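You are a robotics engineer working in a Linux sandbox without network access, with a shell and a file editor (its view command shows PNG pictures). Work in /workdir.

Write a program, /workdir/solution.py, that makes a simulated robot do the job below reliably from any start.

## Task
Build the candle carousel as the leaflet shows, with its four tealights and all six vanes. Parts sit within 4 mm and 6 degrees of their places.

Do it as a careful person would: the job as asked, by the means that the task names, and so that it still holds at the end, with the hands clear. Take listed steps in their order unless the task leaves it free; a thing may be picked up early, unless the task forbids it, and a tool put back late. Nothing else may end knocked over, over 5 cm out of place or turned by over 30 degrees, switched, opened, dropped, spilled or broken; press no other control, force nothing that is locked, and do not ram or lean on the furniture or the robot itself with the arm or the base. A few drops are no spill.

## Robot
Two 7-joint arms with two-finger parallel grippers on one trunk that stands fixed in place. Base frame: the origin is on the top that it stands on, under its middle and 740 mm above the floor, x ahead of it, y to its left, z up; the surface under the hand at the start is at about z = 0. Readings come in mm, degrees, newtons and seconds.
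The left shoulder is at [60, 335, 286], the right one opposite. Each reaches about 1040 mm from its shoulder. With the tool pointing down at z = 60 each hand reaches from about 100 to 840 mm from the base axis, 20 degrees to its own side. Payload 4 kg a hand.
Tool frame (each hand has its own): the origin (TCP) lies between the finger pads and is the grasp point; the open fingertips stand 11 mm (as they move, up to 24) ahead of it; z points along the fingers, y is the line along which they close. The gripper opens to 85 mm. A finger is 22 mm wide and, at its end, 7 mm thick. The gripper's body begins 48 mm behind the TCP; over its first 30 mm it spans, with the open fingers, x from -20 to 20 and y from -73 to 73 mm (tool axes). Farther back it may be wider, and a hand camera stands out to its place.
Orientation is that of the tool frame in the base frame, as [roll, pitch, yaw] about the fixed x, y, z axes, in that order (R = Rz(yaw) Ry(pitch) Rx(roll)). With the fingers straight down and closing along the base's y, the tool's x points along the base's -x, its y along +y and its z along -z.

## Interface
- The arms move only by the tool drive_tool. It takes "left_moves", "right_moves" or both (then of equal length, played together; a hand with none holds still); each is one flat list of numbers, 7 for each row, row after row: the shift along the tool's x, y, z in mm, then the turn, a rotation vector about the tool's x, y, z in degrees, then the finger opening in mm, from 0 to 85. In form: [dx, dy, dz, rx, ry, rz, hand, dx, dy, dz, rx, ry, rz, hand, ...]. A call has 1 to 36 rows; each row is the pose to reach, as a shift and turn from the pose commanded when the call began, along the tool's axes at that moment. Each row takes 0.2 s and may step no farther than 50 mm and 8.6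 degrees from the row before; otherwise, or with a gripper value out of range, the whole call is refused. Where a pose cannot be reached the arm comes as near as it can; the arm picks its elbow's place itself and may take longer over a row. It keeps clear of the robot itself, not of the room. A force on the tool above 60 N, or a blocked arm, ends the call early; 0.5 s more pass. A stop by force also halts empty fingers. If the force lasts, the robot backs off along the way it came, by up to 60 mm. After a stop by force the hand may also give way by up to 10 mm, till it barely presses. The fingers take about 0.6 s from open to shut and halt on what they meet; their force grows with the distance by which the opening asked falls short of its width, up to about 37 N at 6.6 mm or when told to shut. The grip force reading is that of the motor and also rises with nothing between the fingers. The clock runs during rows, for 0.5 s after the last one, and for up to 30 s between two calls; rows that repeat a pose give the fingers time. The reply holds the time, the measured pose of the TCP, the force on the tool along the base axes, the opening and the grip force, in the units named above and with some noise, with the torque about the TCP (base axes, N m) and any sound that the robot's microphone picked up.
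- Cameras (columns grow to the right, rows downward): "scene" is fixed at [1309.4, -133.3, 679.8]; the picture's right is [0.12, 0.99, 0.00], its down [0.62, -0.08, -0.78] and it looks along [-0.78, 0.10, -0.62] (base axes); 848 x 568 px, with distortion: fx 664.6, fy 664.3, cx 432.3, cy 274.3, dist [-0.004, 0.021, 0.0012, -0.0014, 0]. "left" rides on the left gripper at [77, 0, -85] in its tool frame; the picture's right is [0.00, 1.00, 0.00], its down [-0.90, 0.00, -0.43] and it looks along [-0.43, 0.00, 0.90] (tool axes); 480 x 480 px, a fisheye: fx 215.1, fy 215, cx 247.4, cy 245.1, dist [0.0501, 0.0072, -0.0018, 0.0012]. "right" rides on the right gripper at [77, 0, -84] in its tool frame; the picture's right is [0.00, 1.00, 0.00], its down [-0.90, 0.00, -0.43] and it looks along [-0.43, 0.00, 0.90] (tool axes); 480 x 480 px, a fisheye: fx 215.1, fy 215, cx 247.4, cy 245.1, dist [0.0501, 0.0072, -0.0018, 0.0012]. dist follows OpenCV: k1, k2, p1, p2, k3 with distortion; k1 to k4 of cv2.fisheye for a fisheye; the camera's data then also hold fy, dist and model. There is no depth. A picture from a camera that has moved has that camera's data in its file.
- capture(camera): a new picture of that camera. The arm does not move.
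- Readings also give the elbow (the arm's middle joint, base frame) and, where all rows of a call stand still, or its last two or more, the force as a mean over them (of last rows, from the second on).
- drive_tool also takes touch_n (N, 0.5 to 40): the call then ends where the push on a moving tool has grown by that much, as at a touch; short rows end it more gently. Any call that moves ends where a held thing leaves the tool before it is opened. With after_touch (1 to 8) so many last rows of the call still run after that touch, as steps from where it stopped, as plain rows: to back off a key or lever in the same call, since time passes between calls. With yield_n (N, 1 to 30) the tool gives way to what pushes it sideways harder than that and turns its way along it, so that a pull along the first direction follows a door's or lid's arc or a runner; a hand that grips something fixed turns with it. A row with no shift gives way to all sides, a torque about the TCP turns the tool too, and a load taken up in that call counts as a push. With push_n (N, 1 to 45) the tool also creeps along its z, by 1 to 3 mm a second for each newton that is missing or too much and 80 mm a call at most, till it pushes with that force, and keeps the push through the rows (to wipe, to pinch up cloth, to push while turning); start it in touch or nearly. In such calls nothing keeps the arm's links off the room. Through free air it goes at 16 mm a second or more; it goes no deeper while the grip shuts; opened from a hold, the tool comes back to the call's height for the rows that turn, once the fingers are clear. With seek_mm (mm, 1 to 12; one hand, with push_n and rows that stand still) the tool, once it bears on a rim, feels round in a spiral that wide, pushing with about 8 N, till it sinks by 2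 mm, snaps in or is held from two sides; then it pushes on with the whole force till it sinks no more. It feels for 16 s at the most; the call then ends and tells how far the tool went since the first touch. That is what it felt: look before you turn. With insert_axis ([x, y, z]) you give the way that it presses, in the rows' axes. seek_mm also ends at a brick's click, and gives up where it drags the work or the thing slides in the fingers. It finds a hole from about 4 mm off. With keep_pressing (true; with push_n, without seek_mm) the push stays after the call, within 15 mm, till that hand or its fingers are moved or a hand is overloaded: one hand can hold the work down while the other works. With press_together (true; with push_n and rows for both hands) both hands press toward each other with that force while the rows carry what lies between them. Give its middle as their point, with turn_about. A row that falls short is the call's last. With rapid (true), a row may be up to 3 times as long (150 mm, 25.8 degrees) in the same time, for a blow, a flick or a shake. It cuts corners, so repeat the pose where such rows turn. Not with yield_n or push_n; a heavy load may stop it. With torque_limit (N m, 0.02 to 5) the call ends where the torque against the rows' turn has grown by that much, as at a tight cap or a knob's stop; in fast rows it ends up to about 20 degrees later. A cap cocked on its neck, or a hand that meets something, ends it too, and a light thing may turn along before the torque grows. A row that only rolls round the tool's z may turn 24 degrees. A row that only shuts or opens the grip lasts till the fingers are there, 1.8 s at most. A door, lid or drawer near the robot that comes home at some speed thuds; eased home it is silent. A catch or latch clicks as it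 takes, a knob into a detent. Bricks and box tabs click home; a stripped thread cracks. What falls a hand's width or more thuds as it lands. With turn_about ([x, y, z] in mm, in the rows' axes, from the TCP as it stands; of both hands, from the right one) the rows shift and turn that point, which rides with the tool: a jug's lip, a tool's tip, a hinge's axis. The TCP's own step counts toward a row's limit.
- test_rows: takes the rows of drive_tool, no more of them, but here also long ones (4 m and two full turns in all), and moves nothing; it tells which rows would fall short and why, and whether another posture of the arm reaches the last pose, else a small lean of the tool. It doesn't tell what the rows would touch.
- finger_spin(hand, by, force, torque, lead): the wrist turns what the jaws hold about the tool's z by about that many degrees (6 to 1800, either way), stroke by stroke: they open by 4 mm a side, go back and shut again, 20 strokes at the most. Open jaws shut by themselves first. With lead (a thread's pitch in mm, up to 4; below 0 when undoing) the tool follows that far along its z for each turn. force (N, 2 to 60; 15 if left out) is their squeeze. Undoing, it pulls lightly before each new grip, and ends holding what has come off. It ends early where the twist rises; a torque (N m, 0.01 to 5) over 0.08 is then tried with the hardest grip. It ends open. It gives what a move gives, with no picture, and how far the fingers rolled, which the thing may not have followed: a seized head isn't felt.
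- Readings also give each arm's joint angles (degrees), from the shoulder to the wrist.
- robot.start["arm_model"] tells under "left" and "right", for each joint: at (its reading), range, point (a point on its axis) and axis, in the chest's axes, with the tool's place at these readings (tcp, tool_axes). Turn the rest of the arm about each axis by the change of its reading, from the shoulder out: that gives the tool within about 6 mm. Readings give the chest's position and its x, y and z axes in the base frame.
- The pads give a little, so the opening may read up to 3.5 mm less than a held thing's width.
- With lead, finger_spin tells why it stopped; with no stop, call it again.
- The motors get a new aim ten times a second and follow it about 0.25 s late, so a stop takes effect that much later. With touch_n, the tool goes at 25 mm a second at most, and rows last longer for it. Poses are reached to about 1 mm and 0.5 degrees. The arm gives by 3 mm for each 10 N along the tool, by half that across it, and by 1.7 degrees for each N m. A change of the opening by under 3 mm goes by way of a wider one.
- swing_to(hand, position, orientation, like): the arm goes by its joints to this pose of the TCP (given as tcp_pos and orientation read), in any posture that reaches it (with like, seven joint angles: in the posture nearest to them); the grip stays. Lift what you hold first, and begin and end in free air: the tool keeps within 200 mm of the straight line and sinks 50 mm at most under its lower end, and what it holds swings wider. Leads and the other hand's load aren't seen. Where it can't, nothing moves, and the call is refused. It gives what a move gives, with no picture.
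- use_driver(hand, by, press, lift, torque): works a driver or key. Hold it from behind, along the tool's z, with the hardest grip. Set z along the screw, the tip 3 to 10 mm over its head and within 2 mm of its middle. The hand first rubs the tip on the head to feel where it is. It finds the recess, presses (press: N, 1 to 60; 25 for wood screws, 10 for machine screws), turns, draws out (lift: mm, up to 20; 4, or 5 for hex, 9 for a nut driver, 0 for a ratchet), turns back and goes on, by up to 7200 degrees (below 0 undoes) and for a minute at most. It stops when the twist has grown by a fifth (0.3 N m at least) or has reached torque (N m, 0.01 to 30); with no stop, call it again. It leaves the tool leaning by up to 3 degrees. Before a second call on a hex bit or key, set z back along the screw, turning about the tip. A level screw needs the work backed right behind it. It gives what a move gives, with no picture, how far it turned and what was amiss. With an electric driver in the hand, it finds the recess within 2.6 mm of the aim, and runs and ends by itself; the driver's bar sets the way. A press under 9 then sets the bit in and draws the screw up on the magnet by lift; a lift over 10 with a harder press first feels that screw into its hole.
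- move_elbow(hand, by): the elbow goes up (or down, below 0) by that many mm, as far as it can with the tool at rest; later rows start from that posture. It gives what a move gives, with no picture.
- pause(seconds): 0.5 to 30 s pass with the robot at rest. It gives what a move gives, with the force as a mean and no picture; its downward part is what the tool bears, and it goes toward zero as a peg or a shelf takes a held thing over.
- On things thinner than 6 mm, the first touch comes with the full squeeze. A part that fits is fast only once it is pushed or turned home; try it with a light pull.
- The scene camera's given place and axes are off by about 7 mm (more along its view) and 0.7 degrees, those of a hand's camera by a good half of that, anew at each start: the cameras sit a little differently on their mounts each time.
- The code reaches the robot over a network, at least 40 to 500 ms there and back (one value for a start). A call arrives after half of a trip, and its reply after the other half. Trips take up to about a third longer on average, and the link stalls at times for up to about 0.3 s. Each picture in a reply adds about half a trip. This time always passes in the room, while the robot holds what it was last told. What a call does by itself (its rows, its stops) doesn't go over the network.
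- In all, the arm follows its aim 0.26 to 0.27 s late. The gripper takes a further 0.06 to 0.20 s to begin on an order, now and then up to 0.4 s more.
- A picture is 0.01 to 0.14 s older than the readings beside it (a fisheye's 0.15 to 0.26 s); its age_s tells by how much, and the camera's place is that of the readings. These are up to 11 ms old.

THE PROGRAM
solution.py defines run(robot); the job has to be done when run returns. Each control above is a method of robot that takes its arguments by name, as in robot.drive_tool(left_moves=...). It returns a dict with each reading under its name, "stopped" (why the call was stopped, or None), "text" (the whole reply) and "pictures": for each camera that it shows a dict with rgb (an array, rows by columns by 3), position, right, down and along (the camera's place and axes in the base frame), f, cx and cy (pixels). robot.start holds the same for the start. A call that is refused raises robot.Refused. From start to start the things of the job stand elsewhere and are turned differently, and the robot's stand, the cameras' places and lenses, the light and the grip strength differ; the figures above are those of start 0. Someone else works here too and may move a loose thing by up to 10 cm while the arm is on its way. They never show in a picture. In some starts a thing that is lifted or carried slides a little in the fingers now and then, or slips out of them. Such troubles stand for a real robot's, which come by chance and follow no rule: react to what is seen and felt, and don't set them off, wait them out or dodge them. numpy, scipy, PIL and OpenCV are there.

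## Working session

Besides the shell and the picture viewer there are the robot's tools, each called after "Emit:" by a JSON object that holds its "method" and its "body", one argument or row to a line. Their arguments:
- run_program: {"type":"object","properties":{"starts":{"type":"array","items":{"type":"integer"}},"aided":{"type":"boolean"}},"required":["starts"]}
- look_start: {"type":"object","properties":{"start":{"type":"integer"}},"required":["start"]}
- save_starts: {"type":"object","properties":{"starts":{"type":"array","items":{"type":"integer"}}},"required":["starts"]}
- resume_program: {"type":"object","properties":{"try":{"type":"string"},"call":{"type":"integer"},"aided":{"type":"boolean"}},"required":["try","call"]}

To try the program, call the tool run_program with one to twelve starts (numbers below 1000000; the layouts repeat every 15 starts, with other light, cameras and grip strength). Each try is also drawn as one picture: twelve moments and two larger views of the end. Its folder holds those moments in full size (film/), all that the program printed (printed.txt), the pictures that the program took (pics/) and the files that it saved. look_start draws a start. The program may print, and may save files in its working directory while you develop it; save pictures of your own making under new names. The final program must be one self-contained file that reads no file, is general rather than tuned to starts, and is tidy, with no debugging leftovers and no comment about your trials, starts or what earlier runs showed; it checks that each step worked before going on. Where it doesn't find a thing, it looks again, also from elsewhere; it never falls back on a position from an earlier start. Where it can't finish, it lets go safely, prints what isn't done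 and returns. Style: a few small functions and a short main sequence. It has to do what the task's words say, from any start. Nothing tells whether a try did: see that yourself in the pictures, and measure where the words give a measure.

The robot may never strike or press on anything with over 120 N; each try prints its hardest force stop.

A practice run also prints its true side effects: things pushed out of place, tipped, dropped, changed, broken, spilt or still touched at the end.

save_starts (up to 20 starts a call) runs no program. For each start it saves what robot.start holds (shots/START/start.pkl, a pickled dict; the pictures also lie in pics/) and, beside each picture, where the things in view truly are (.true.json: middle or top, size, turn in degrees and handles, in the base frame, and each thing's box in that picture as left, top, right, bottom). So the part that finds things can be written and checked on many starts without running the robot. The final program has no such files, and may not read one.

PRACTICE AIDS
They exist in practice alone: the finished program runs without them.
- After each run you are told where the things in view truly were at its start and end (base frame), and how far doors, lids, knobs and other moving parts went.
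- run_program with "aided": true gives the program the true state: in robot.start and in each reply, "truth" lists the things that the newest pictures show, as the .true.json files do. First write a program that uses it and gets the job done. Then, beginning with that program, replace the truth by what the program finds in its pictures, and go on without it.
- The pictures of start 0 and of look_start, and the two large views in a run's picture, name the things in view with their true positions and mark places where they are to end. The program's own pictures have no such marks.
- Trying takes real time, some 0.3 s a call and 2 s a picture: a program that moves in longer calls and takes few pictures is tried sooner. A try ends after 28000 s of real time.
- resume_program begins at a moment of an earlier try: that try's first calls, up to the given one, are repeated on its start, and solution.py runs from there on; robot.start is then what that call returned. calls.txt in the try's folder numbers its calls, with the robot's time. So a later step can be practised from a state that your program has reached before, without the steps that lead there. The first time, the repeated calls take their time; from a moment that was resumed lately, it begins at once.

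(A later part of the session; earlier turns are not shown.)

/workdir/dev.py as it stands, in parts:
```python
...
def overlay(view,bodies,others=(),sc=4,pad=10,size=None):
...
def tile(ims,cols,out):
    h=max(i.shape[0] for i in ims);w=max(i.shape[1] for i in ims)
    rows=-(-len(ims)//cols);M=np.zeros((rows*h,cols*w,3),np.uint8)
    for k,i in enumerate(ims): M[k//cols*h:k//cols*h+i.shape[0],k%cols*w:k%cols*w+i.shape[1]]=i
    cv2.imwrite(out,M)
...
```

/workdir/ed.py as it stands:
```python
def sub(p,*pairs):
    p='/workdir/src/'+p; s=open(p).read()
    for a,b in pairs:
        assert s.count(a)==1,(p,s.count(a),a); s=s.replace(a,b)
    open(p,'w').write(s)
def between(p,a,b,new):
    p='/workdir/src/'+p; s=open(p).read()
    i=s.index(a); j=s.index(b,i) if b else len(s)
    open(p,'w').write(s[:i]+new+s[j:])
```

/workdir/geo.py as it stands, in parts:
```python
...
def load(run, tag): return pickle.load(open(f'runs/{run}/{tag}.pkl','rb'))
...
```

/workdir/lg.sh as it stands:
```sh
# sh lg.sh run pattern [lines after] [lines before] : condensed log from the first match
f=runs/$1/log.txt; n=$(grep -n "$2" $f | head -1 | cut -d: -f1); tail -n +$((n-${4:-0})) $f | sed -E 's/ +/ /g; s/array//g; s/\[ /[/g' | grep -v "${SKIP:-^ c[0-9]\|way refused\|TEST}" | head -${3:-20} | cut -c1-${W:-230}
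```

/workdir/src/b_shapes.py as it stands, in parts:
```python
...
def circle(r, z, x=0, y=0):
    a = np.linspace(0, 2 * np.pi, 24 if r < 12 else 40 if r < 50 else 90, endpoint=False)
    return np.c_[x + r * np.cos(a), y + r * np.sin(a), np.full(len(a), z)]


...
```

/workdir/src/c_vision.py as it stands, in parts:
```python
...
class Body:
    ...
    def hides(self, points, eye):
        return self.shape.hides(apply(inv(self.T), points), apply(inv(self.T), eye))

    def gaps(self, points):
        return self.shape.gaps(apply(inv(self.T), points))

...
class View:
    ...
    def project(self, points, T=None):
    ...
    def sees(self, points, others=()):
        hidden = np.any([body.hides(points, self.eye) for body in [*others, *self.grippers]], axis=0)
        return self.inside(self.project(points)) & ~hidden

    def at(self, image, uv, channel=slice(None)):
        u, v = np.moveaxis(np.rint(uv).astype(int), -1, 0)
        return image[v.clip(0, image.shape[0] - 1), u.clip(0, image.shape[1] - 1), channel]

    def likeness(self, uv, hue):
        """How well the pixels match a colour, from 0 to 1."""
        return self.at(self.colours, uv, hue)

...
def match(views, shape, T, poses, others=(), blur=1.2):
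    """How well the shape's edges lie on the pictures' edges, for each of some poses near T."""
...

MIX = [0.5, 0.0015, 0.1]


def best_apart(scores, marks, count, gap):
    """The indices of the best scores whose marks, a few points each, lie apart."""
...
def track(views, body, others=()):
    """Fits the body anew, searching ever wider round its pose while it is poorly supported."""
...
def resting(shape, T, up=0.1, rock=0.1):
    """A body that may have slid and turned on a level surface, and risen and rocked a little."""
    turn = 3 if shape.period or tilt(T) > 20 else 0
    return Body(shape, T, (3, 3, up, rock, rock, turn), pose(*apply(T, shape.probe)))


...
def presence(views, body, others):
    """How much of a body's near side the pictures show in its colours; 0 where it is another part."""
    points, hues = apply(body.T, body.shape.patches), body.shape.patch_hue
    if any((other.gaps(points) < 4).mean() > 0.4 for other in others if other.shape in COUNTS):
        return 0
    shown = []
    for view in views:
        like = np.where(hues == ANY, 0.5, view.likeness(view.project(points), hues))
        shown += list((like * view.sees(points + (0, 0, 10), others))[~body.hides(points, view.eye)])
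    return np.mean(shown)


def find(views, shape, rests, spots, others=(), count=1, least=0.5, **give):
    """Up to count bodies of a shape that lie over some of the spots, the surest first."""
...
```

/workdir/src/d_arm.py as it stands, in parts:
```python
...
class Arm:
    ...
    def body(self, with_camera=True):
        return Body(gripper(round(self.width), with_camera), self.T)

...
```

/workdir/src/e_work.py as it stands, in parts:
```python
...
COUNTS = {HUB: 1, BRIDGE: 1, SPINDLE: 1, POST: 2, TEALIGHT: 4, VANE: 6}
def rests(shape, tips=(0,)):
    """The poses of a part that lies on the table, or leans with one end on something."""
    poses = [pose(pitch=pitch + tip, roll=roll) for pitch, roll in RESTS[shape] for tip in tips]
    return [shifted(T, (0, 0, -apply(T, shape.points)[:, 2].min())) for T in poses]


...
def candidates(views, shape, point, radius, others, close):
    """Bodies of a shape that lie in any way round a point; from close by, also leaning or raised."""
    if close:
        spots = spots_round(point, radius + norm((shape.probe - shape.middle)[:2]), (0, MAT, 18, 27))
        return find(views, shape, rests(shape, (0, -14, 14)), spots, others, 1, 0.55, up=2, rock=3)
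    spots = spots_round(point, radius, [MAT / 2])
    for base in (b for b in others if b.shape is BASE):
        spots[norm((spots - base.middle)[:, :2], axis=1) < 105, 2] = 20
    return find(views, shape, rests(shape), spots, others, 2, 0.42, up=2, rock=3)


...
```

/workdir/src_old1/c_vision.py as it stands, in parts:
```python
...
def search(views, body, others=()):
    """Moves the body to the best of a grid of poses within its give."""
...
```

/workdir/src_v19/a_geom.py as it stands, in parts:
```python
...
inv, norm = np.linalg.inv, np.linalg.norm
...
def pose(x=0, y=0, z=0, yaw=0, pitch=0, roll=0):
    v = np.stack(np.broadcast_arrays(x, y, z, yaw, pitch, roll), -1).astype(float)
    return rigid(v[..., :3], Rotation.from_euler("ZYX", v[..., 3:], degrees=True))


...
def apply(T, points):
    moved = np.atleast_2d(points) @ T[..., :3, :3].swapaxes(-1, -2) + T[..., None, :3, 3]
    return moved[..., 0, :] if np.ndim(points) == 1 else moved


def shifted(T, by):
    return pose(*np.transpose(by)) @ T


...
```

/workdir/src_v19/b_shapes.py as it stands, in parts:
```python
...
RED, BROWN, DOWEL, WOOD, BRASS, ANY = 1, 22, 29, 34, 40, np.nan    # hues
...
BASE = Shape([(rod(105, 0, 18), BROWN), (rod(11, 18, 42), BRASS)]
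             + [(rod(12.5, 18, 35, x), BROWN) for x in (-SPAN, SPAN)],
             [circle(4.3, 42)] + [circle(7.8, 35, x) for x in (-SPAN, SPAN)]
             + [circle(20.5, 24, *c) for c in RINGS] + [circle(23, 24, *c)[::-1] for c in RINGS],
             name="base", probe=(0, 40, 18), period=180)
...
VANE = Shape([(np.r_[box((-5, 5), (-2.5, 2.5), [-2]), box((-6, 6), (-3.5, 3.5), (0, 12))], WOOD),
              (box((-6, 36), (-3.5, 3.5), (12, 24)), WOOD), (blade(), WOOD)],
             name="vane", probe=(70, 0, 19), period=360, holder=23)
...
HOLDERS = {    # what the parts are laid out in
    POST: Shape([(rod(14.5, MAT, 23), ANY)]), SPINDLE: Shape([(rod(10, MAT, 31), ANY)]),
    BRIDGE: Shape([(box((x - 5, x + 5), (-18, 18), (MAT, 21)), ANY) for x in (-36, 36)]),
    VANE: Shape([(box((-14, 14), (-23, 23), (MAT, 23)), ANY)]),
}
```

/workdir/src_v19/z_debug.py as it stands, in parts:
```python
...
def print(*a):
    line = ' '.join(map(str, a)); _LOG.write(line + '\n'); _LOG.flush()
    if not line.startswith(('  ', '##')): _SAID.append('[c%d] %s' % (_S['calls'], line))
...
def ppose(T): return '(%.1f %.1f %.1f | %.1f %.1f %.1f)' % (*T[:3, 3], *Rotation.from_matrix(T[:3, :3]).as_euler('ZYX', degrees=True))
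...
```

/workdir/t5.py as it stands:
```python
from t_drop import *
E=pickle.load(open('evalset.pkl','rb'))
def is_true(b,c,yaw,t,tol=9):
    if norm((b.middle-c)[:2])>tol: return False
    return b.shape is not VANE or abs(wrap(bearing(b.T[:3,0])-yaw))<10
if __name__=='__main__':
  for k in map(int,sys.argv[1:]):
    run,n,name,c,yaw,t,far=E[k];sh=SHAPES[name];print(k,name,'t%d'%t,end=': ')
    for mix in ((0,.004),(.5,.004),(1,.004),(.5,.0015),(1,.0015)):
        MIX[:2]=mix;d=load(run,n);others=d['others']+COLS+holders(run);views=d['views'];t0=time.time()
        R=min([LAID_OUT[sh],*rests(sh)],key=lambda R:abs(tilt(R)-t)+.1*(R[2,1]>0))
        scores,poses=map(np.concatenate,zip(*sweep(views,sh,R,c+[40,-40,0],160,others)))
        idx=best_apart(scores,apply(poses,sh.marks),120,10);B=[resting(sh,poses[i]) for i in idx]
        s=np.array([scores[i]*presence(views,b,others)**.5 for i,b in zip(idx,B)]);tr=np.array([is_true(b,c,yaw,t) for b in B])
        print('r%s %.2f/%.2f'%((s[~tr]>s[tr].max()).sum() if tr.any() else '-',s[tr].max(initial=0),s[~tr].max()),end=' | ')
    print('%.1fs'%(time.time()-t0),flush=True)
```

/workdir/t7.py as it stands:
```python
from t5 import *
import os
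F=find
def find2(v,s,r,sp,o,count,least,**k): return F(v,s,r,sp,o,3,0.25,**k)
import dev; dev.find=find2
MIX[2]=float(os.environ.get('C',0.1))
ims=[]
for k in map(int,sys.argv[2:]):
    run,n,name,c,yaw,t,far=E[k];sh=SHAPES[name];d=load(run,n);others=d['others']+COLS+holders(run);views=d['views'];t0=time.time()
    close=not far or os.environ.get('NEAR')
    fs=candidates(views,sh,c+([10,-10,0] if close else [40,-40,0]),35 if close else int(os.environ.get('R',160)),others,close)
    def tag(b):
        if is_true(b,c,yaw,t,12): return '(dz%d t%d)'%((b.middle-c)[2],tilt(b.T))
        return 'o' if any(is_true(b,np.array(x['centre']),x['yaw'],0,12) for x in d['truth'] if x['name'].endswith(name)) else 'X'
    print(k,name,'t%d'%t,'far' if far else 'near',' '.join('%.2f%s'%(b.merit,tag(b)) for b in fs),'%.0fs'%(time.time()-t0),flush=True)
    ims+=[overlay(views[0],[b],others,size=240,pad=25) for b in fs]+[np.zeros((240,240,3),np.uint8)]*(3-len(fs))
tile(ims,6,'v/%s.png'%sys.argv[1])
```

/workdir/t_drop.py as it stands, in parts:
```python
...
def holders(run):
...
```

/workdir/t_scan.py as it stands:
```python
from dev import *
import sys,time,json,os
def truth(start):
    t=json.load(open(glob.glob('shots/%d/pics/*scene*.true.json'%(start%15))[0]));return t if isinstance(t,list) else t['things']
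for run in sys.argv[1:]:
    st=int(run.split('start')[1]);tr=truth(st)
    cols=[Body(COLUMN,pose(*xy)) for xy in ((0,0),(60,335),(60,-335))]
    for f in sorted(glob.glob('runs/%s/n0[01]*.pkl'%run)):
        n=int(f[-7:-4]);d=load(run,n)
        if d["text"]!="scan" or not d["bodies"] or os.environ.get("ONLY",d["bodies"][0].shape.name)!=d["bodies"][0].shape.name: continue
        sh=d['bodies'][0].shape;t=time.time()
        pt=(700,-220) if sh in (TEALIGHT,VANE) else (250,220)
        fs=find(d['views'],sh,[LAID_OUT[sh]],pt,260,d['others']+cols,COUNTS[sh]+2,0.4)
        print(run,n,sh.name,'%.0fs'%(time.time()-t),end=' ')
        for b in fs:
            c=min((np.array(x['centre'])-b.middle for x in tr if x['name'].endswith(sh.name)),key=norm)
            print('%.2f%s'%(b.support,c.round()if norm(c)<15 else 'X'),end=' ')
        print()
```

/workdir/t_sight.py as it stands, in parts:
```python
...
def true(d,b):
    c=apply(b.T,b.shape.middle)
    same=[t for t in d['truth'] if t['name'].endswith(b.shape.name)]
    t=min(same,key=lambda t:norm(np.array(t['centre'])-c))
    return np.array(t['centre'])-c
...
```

View /workdir/v/a.png

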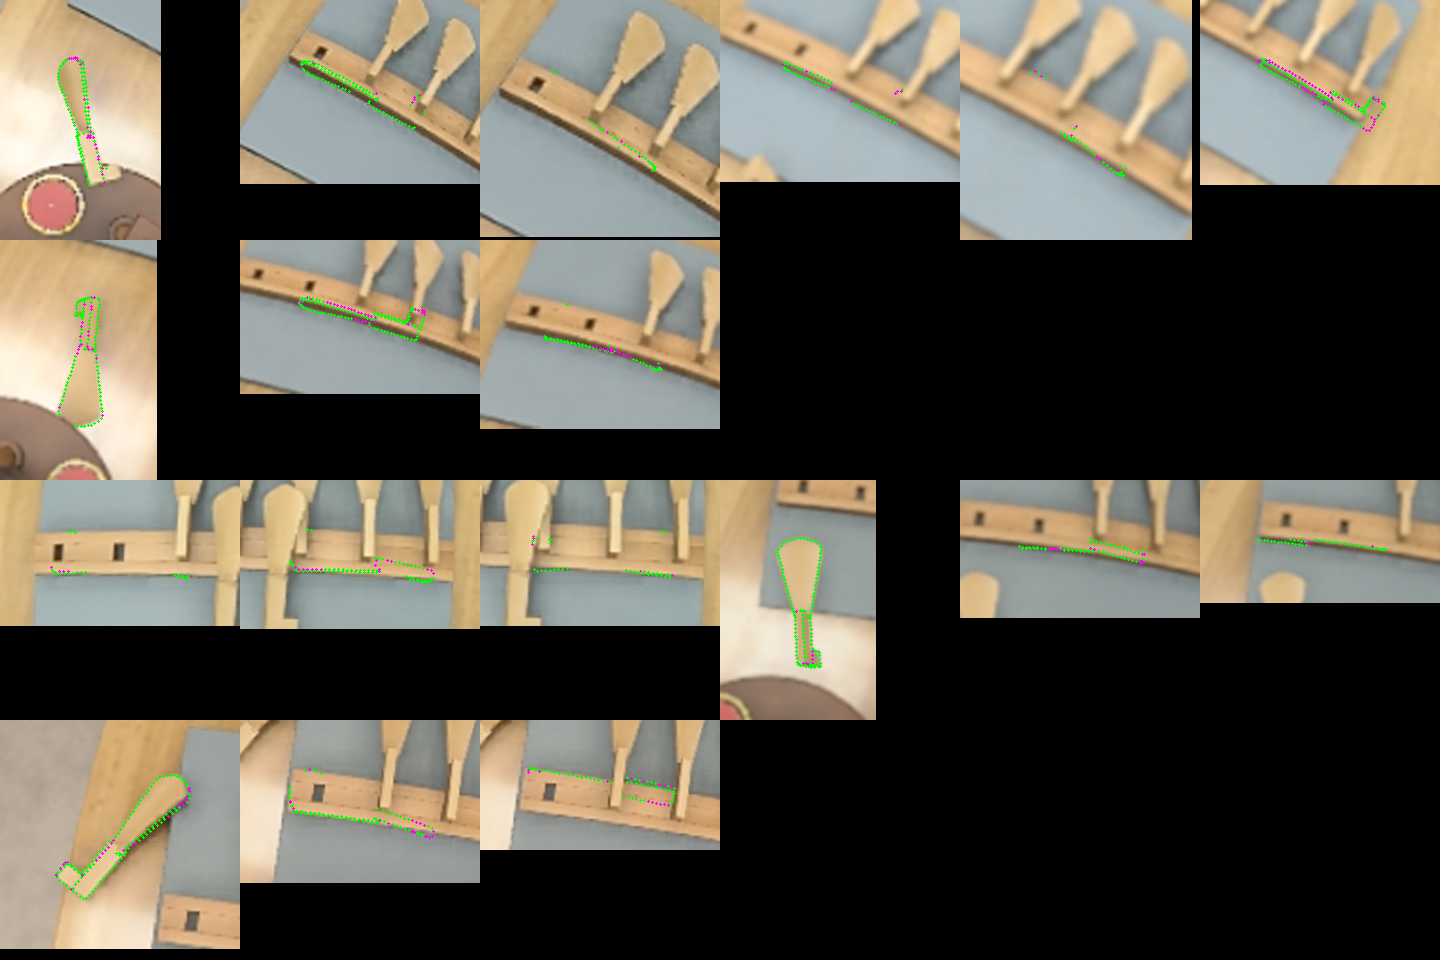

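```bash
cd /workdir && cat > e1.py <<'E'
from ed import *
sub('c_vision.py',("view.sees(points + (0, 0, 10), others)","view.sees(points + (0, 0, 3), others)"))
sub('e_work.py',("""    for base in (b for b in others if b.shape is BASE):
        spots[norm((spots - base.middle)[:, :2], axis=1) < 105, 2] = 20
""","""    spots[np.min([body.gaps(spots + (0, 0, 10)) for body in others], axis=0) < 0, 2] = 21
"""))
E
python3 e1.py; export OMP_NUM_THREADS=1 OPENBLAS_NUM_THREADS=1
(C=0.06 python3 t7.py a 44 65 76 57 55 66 > o1.txt 2>&1 & C=0.06 python3 t7.py b 78 17 31 53 79 58 > o2.txt 2>&1; wait); cat o1.txt o2.txt
```

```text
44 vane t87 far 0.82(dz-4 t82) 0.82X 0.81X 57s
65 vane t36 far 0.59X 0.58X 0.51X 61s
76 vane t36 far 0.70X 0.69X 0.65X 53s
57 vane t42 far 0.85(dz-2 t38) 0.74(dz-12 t7) 0.59X 52s
55 vane t36 far 0.89(dz-1 t33) 0.86o 0.80X 51s
66 vane t36 near 0.71(dz-1 t38) 0.43(dz11 t32) 75s
78 vane t64 far 0.76(dz-3 t61) 0.65X 0.61X 57s
17 vane t32 far 0.90(dz-2 t30) 0.63X 0.56X 55s
31 vane t115 far 0.82(dz1 t125) 0.60X 0.58X 56s
53 vane t90 far 0.86(dz1 t87) 0.83o 0.81X 53s
79 vane t64 near 0.73(dz0 t62) 0.56X 0.52X 73s
58 vane t42 near 0.85(dz0 t38) 0.84(dz-10 t38) 70s
```

```bash
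cd /workdir && cat > t6.py <<'E'
from t5 import *
MIX[2]=.06
ims=[]
for k in (65,76):
    run,n,name,c,yaw,t,far=E[k];d=load(run,n);others=d['others']+COLS+holders(run);views=d['views'];sh=VANE
    T=pose(yaw=yaw)@rests(sh)[0];T=shifted(T,(c-apply(T,sh.middle))*[1,1,0])
    b=track(views,resting(sh,T,2,3),others);print(b.support,b.all_round,presence(views,b,others),ppose(b.T),match(views,sh,b.T,b.T[None],blur=1.8))
    ims+=[overlay(v,[b],others,size=300,pad=15) for v in views]
    print([v.likeness(v.project(apply(b.T,sh.probe)),WOOD) for v in views],[v.at(v.rgb,v.project(apply(b.T,sh.probe))) for v in views])
a=cv2.imread('v/a.png');cv2.imwrite('v/b.png',a[:480])
tile(ims,6,'v/a.png');a=cv2.imread('v/a.png');b=cv2.imread('v/b.png');w=max(a.shape[1],b.shape[1])
cv2.imwrite('v/a.png',np.vstack([np.pad(x,((0,0),(0,w-x.shape[1]),(0,0))) for x in (a,b)]))
E
python3 t6.py
```

```text
0.7065135998435796 0.646121878892445 0.98059154 (689.86 -119.46 1.09 | -169.3 8.2 -34.1) [0.34]
[np.float32(0.9909977), np.float32(0.9902132), np.float32(0.9972556)] [array([247.3, 206. , 147. ], dtype=float32), array([242., 203., 147.], dtype=float32), array([239., 200., 146.], dtype=float32)]
0.776107709326166 0.7555798687754084 0.9955515 (638.28 -105.90 1.26 | 155.2 8.1 -33.5) [0.39]
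[np.float32(0.9969048), np.float32(0.9985141), np.float32(0.9994178)] [array([222., 178., 124.], dtype=float32), array([220., 177., 123.], dtype=float32), array([206., 166., 112.], dtype=float32)]
```

View /workdir/v/a.png

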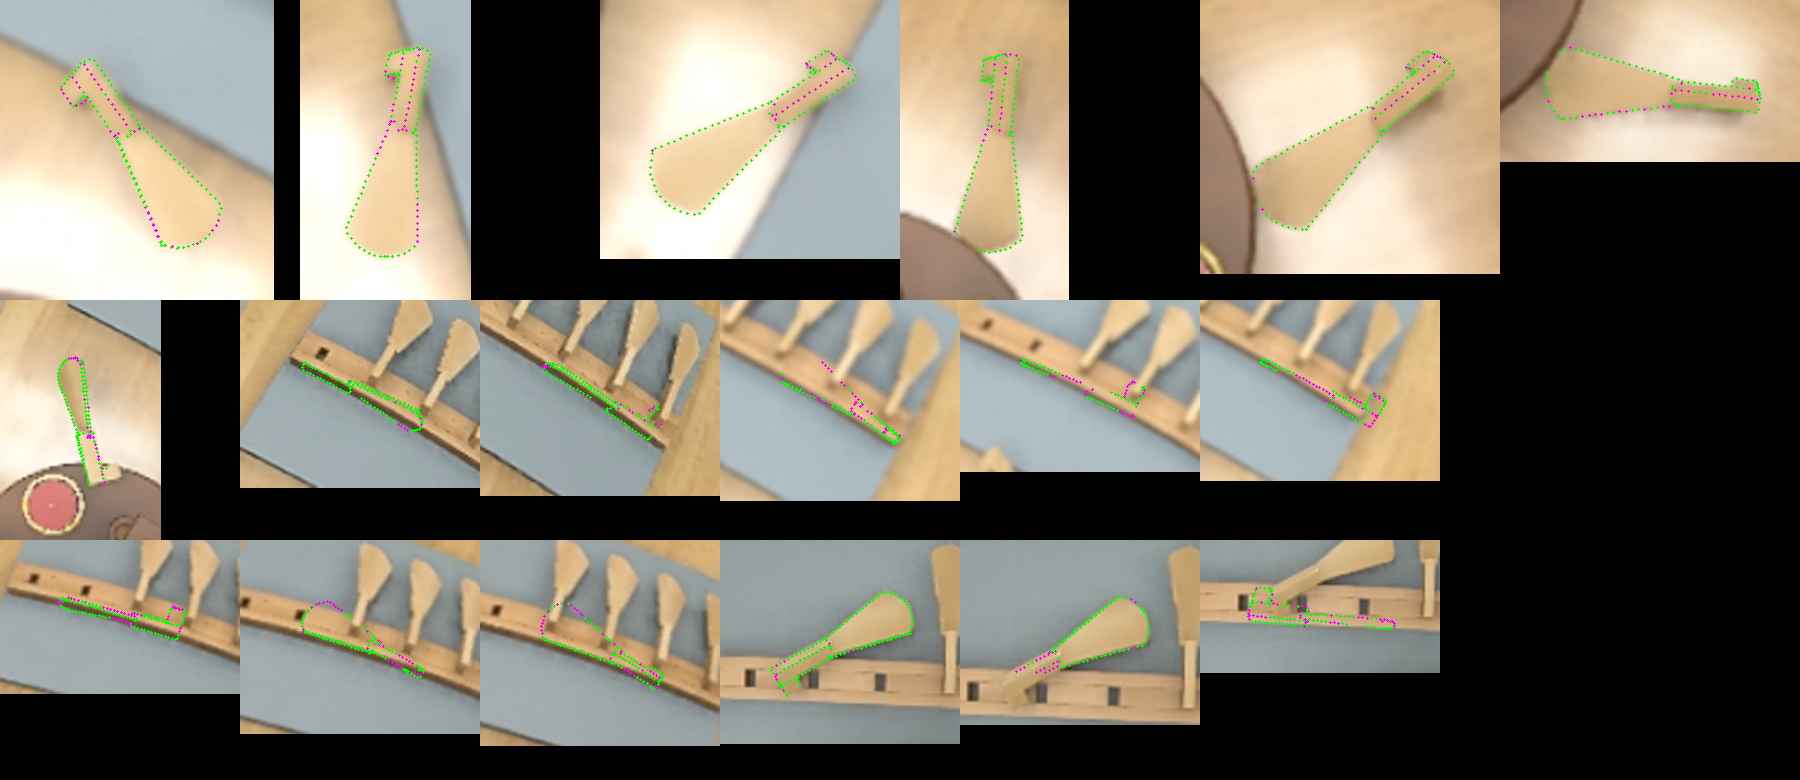

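```bash
cd /workdir && cat > e1.py <<'E'
from ed import *
between('c_vision.py',"def presence(","def find(",'''def presence(views, body, others):
    """How much of a body's near side the pictures show in its colours; 0 where it is another part.

    What lies along a holder counts for little, since the holder's edges and wood pass for it.
    """
    points, hues = apply(body.T, body.shape.patches), body.shape.patch_hue
    weights, shown = np.where(hues == ANY, 0.5, 1), []
    for other in others:
        if other.shape in COUNTS and (other.gaps(points) < 4).mean() > 0.4:
            return 0
        if other.shape in HOLDERS.values():
            weights[other.gaps(points) < 10] = 0.15
    for view in views:
        like = weights * view.likeness(view.project(points), hues) * view.sees(points + (0, 0, 3), others)
        shown += list(like[~body.hides(points, view.eye)])
    return np.mean(shown)


''')
E
python3 e1.py; export OMP_NUM_THREADS=1 OPENBLAS_NUM_THREADS=1
(C=0.06 python3 t7.py a 44 65 76 57 55 > o1.txt 2>&1 & C=0.06 python3 t7.py b 78 53 79 58 31 > o2.txt 2>&1; wait); cat o1.txt o2.txt
```

```text
44 vane t87 far 0.79(dz-9 t82) 0.68X 0.67(dz3 t137) 53s
65 vane t36 far 0.66(dz-3 t41) 0.45X 0.38X 59s
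76 vane t36 far 0.77(dz-4 t36) 0.61X 0.58X 55s
57 vane t42 far 0.84(dz-3 t36) 0.65(dz-12 t3) 0.56X 55s
55 vane t36 far 0.89(dz-1 t33) 0.87o 0.66o 57s
78 vane t64 far 0.63(dz-2 t64) 0.61X 0.55X 59s
53 vane t90 far 0.87(dz1 t87) 0.84o 0.65X 56s
79 vane t64 near 0.70(dz0 t63) 0.36X 79s
58 vane t42 near 0.85(dz0 t38) 0.71(dz-10 t34) 75s
31 vane t115 far 0.82(dz-2 t125) 0.72(dz1 t58) 0.64X 59s
```

```bash
cd /workdir && cat > e1.py <<'E'
from ed import *
sub('c_vision.py',("MIX = [0.5, 0.0015, 0.1]\n\n\n",""),("MIX[1]","0.0015"),("MIX[2]","0.08"))
E
python3 e1.py; sed -i '/^MIX/d' t7.py; sed -i 's/pt,260,d/spots_round(pt,260),d/; s/b.support,c.round/b.merit,c.round/; s/COUNTS\[sh\]+2,0.4/COUNTS[sh]+1,0.3/' t_scan.py; sed -i "s/c.round()if norm(c)<15 else 'X'/'' if norm(c)<5 else '?' if norm(c)<15 else 'X'/" t_scan.py
export OMP_NUM_THREADS=1 OPENBLAS_NUM_THREADS=1
(python3 t7.py a 0 1 4 5 6 7 13 14 15 16 19 20 23 24 32 33 34 38 39 40 42 43 > o1.txt 2>&1; python3 t_scan.py 019_start104 019_start101 018_start103 > o3.txt 2>&1) &
(python3 t7.py b 45 46 59 60 61 62 63 64 67 68 69 70 71 72 77 > o2.txt 2>&1;  python3 t_scan.py 019_start102 019_start105 018_start116 018_start109 > o4.txt 2>&1 ) &
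sleep 1; for s in 101 105; do sh lg.sh 019_start$s "held up on its way" 3 2 >/dev/null; grep -B2 -m2 "held up on its way" runs/019_start$s/log.txt | sed -E 's/ +/ /g' | cut -c1-330; done; grep -B3 -m1 "held up on its way" runs/019_start100/log.txt | sed -E 's/ +/ /g' | cut -c1-330;  grep -B3 -m1 "way down" runs/019_start105/log.txt | sed -E 's/ +/ /g' | cut -c1-330
```

```text
 c749 t1648/2424 r n14 d[ -63.6 -205. 8.4] p[ 345.6 -176.2 180.1] o[153.6 20.1 -0.1] F[-0.3 -0.9 0. ] w85.1 j77,9,35,129,22,37,-86 e700 {'hardest press of base, trunk or arm so far': '43 N'}
 c752 t1650/2428 r n8 d[ 37.8 63. -44.7] p[ 339.7 -223.2 207.7] o[-174.2 19.9 0.2] F[0.1 0.1 0.8] w85.1 j71,-7,38,137,25,33,-46 e699 row 6: the arm was blocked (upper arm on something outside); the commanded pose is now the measured one {'the right upper arm leant on something, up to 19 N': '', 'hardest press of base, trunk or a
the right hand was held up on its way
 c754 t1651/2429 r n11 d[ 42.8 73. -15.8] p[ 342. -232. 204.] o[-168.9 19. 1.9] F[-0.2 -0.5 -0.1] w85.1 j73,-7,43,137,24,33,-37 e702 row 3: the arm was blocked (upper arm on something outside); the commanded pose is now the measured one {'the right upper arm leant on something, up to 58 N': '', 'hardest press of base, trunk or a
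the right hand was held up on its way
 c716 t1450/2468 r n1 d[-1.9 0. 5.1] p[ 316.5 -170.8 178.7] o[156.5 20.2 -0.2] F[ 0.1 -0.1 0.7] w85.2 j79,6,30,132,26,38,-92 e705 touch_n=5 
 c719 t1452/2471 r n9 d[ 41.1 63. -53.9] p[ 312.8 -207.1 208.4] o[-177.8 19.4 1.4] F[-0.1 0. -0.3] w85.2 j76,-8,32,137,29,39,-62 e699 row 6: the arm was blocked (upper arm on something outside); the commanded pose is now the measured one {'the right upper arm leant on something, up to 52 N': '', 'hardest press of base, trunk or 
the right hand was held up on its way
 c721 t1454/2472 r n12 d[ 50.3 79.6 -17.6] p[ 313.3 -210.9 207. ] o[-174.3 18.9 2.7] F[ 0.5 0.2 -0.2] w85.2 j76,-8,33,137,29,39,-58 e699 row 3: the arm was blocked (upper arm on something outside); the commanded pose is now the measured one {'the right upper arm leant on something, up to 62 N': '', 'hardest press of base, trunk 
the right hand was held up on its way
 c961 t2290/3400 r n15 d[-17.8 -7.2 -29.9] p[ 691.3 -265.6 108.2] o[-150. 24.8 54.9] F[-0.6 -0.3 -0.3] w35.6 j59,65,54,95,29,20,-46 e453 
 ELBOW {'hand': 'right', 'by': 400} [329.1, -118.8, 530.6]
 c963 t2296/3407 r n15 d[ 164.3 -62.9 -252.1] p[668.1 -18.8 240.1] o[-150. 24.8 54.8] F[ 0. 0.8 -0.4] w35.6 j52,56,6,54,54,79,-47 e515 
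the right hand was held up on its way
 c769 t1634/2758 r n18 d[ 40.4 -77. -34.3] p[ 503.6 -183.6 193.7] o[ 15. 5. -54.8] F[ 0.2 -0.3 0.2] w6.9 j30,51,-27,80,56,101,126 e548 {'hardest press of base, trunk or arm so far': '62 N', 'stops so far': 4}
 c770 t1640/2766 r n14 d[-11.6 108.7 76.1] p[ 514.4 -180.1 100.7] o[ 14.6 2.1 -54.1] F[ 0.7 -0.3 1. ] w6.9 j31,59,-24,81,59,93,117 e498 touch_n=5 row 14: the arm was blocked (hand on something outside); the commanded pose is now the measured one {'the right wrist leant on something, up to 68 N': '', 'hardest press of base, trunk
 c771 t1641/2767 r n3 d[ 0.7 -16.2 -11.7] p[ 514. -180.6 117.9] o[ 14.7 2.3 -54.1] F[-0.1 0.2 -0.7] w6.9 j31,58,-24,81,58,94,119 e511 {'the right wrist leant on something, up to 10 N': '', 'hardest press of base, trunk or arm so far': '68 N', 'stops so far': 5}
the right hand met something on its way down
```

View /workdir/start0/pics/000_scene.png

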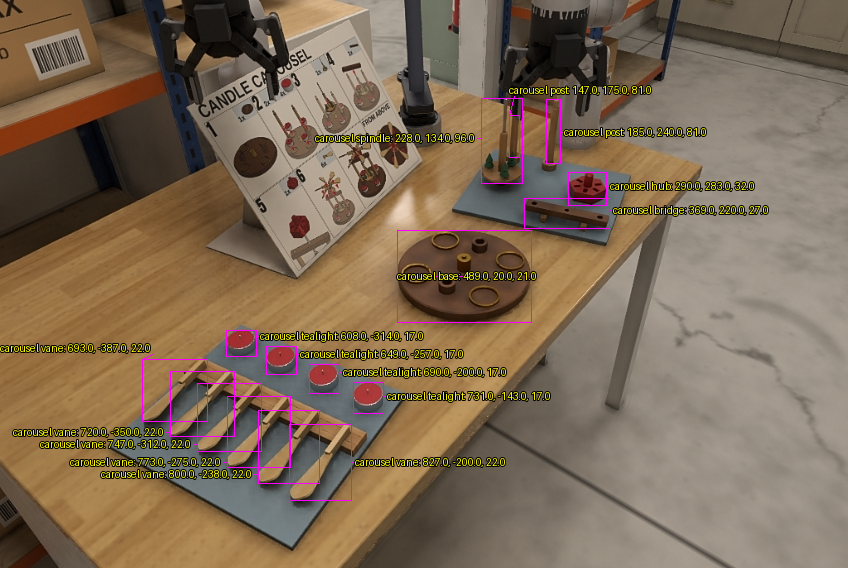

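```bash
cd /workdir && cat > t8.py <<'E'
import re,glob,json,numpy as np,cv2
from scipy.spatial import ConvexHull
np.set_printoptions(suppress=True,precision=0,linewidth=170)
def lay(st):
    t=json.load(open(glob.glob('shots/%d/pics/*scene*.true.json'%(st%15))[0]))['things']
    b=[x for x in t if x['name'].endswith('base')][0];y=np.radians([x for x in t if x['name'].endswith('vane')][0]['yaw'])
    R=np.array([[np.cos(y),np.sin(y)],[np.sin(y),-np.cos(y)]]);return t,np.array(b['centre'][:2]),R,np.degrees(y)
c=json.load(open('start0/pics/000_scene.json'));ray=lambda u,v:np.array(c['along'])+np.array(c['right'])*(u-c['cx'])/c['f']+np.array(c['down'])*(v-c['cy'])/c['f'];o=np.array(c['position'])
g=lambda u,v,z=0:o+ray(u,v)*(z-o[2])/ray(u,v)[2]
t,b,R,y=lay(0);BL,BR=g(297,275),g(423,160);e=(BR-BL)/np.linalg.norm(BR-BL)
L=lambda p:np.r_[R@(p[:2]-b),p[2]]
top=lambda u,v,B:o+ray(u,v)*((B-o)@e)/(ray(u,v)@e)
print('leaflet',L(BL),L(BR),L(top(188,107,BL)),L(top(357,28,BR)),'back foot',L(g(208,246)),'table back',L(g(0,281)),L(g(165,195)),'front',L(g(400,532)),L(g(704,168)))
for st in range(15):
    t,b,R,y=lay(st);f=lambda n:R@(np.mean([x['centre'][:2] for x in t if x['name'].endswith(n)],0)-b)
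    print(st,round(y),b,'sh',R@((60,-335)-b),'vane',f('vane'),'post',f('post'),end=' ; ')
print()
im=np.full((700,700,3),255,np.uint8);im2=im.copy()
for f in glob.glob('runs/01[0-9]_*/log.txt'):
    st=int(f.split('start')[1].split('/')[0]);t,b,R,y=lay(st)
    for l in open(f):
        m=re.search(r' ([rl]) n\d+ .* j(-?\d+),(-?\d+),',l)
        if m and m[1]=='r':
            a,p=np.radians([int(m[2]),int(m[3])]);E=np.array([60,-335,286])+421*np.array([np.sin(p)*np.cos(a),np.sin(p)*np.sin(a),np.cos(p)])
            hit='upper arm' in l or 'forearm' in l or 'elbow lean' in l
            if 'row' in l and hit: print(f[5:17],E,L(E),re.search(r'\((.*?)\)',l[l.index('row'):])[1][:30])
            cv2.circle(im,(int(E[0]+150),int(E[1]+700)),4 if hit else 1,(0,0,255) if hit else (0,0,0),-1)
cv2.circle(im,(210,365),6,(255,0,0),2);cv2.imwrite('v/a.png',im)
E
python3 t8.py
```

```text
leaflet [112. 249.   0.] [-326.  258.    0.] [115. 408. 261.] [-323.  401.  252.] back foot [122. 435.   0.] table back [357. 662.   0.] [ 36. 628.   0.] front [ 422. -135.    0.] [-576. -266.    0.]
0 -36 [489.  20.] sh [-138.  539.] vane [404.  94.] post [-372.   38.] ; 1 -37 [517.  12.] sh [-156.  552.] vane [306.  52.] post [-421.    8.] ; 2 -42 [494. -39.] sh [-124.  510.] vane [350.  13.] post [-376.   36.] ; 3 -40 [473.   6.] sh [-97. 527.] vane [413.  44.] post [-398.    1.] ; 4 -51 [503. -26.] sh [-39. 539.] vane [333. -21.] post [-361.   92.] ; 5 -38 [468. -15.] sh [-124.  503.] vane [377.  20.] post [-432.   -0.] ; 6 -48 [534.  25.] sh [-50. 593.] vane [380.  50.] post [-406.  133.] ; 7 -37 [492. -21.] sh [-156.  511.] vane [325.  20.] post [-384.  -40.] ; 8 -49 [522.  -5.] sh [-54. 565.] vane [348.   7.] post [-378.   91.] ; 9 -41 [477.  32.] sh [-74. 551.] vane [373.  36.] post [-414.  104.]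 ; 10 -45 [444.  19.] sh [-21. 522.] vane [413. -13.] post [-374.   31.] ; 11 -53 [509. -17.] sh [-16. 550.] vane [347. -30.] post [-355.  112.] ; 12 -46 [493.  -5.] sh [-63. 541.] vane [374.  25.] post [-387.   27.] ; 13 -29 [530.   5.] sh [-246.  525.] vane [306. 114.] post [-420.  -18.] ; 14 -52 [485.  74.] sh [ 61. 587.] vane [458.  12.] post [-355.  158.] ; 
019_start102 [ 326. -567.  515.] [288. 510. 515.] upper arm on something outside
019_start105 [  46. -392.  703.] [-116.  594.  703.] upper arm on something outside
019_start105 [  46. -392.  703.] [-116.  594.  703.] upper arm on something outside
019_start105 [  48. -392.  703.] [-115.  593.  703.] upper arm on something outsideTraceback (most recent call last):
  File "/workdir/t8.py", line 26, in <module>
    if 'row' in l and hit: print(f[5:17],E,L(E),re.search(r'\((.*?)\)',l[l.index('row'):])[1][:30])
                                                ~~~~~~~~~~~~~~~~~~~~~~~~~~~~~~~~~~~~~~~~~~^^^
TypeError: 'NoneType' object is not subscriptable
```

View /workdir/v/a.png

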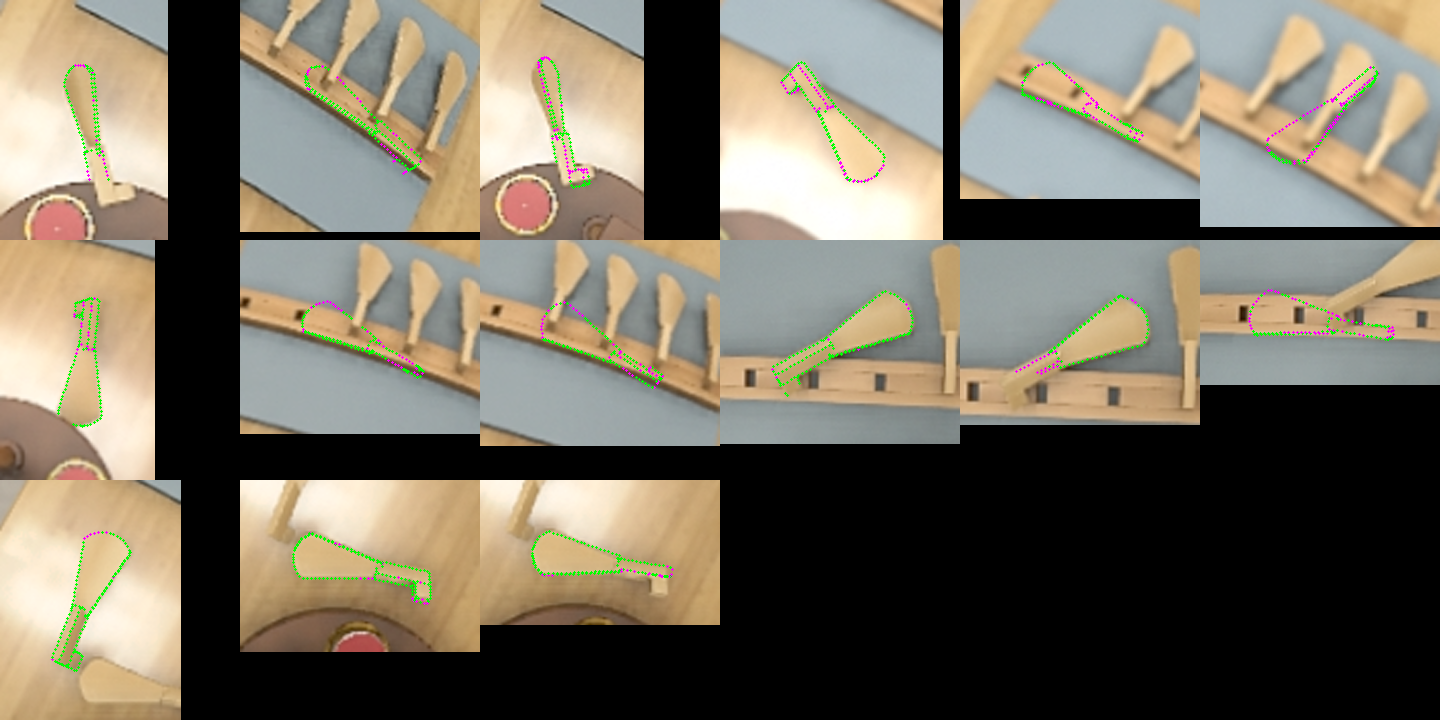

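```bash
cd /workdir && sed -i "s/    if 'row' in l and hit: print.*/    pass/; s/^    print(st,round(y).*/    pass/; s/^print('leaflet'.*//; s#v/a.png#v/e.png#" t8.py && python3 t8.py; cat o1.txt o2.txt | tr '\n' ';'
```

```text
0 bridge t6 far 0.90(dz0 t6) 0.54X 18s;1 bridge t6 near 0.94(dz0 t6) 17s;4 tealight t13 far 0.68(dz-3 t1) 0.28X 0.27X 16s;45 hub t0 far 0.93(dz1 t0) 23s;46 tealight t0 far 0.76(dz3 t0) 0.29X 16s;59 tealight t0 far 0.87(dz0 t8) 0.49X 0.42X 15s;
```

View /workdir/v/e.png

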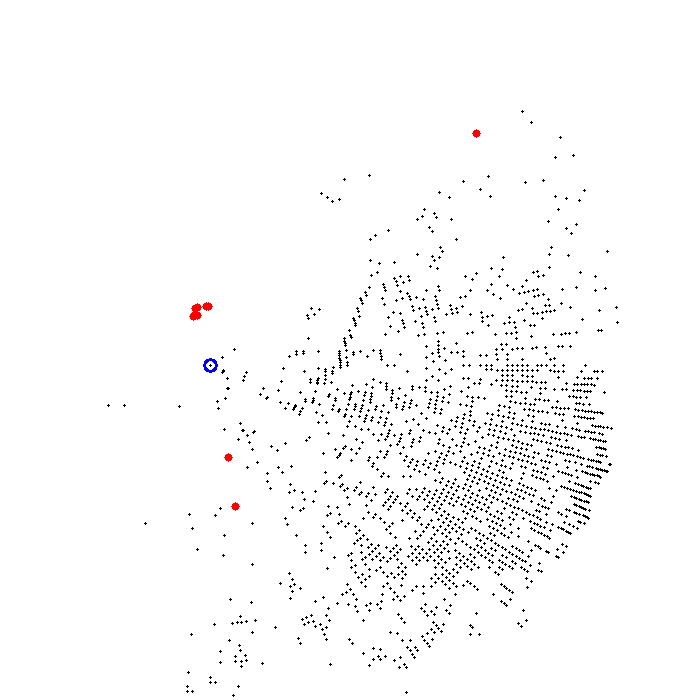

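```bash
cd /workdir && cat > t9.py <<'E'
import glob,json,numpy as np,cv2
ims=[]
for st in range(15):
    f=glob.glob('shots/%d/pics/*scene*.png'%st)[0];im=cv2.imread(f);c=json.load(open(f[:-4]+'.json'));t=json.load(open(f[:-4]+'.true.json'))['things']
    b=np.array([x for x in t if x['name'].endswith('base')][0]['centre'][:2]);y=np.radians([x for x in t if x['name'].endswith('vane')][0]['yaw'])
    u,v=np.meshgrid(np.arange(600,-600,-4.),np.arange(560,-200,-4.))
    P=np.dstack([b[0]+u*np.cos(y)+v*np.sin(y),b[1]+u*np.sin(y)-v*np.cos(y),0*u])-c['position']
    z=P@c['along'];o=cv2.remap(im,np.float32(P@c['right']/z*c['f']+c['cx']),np.float32(P@c['down']/z*c['f']+c['cy']),1)
    for k in (150,200,250): o[(560-k)//4,::3]=(0,0,255)
    o[::3,150]=(255,0,0);cv2.putText(o,str(st),(5,185),0,.6,(255,255,255),2);ims.append(o)
cv2.imwrite('v/e.png',np.vstack([np.hstack(ims[i:i+5]) for i in (0,5,10)]))
E
python3 t9.py
```

```text
(no output)
```

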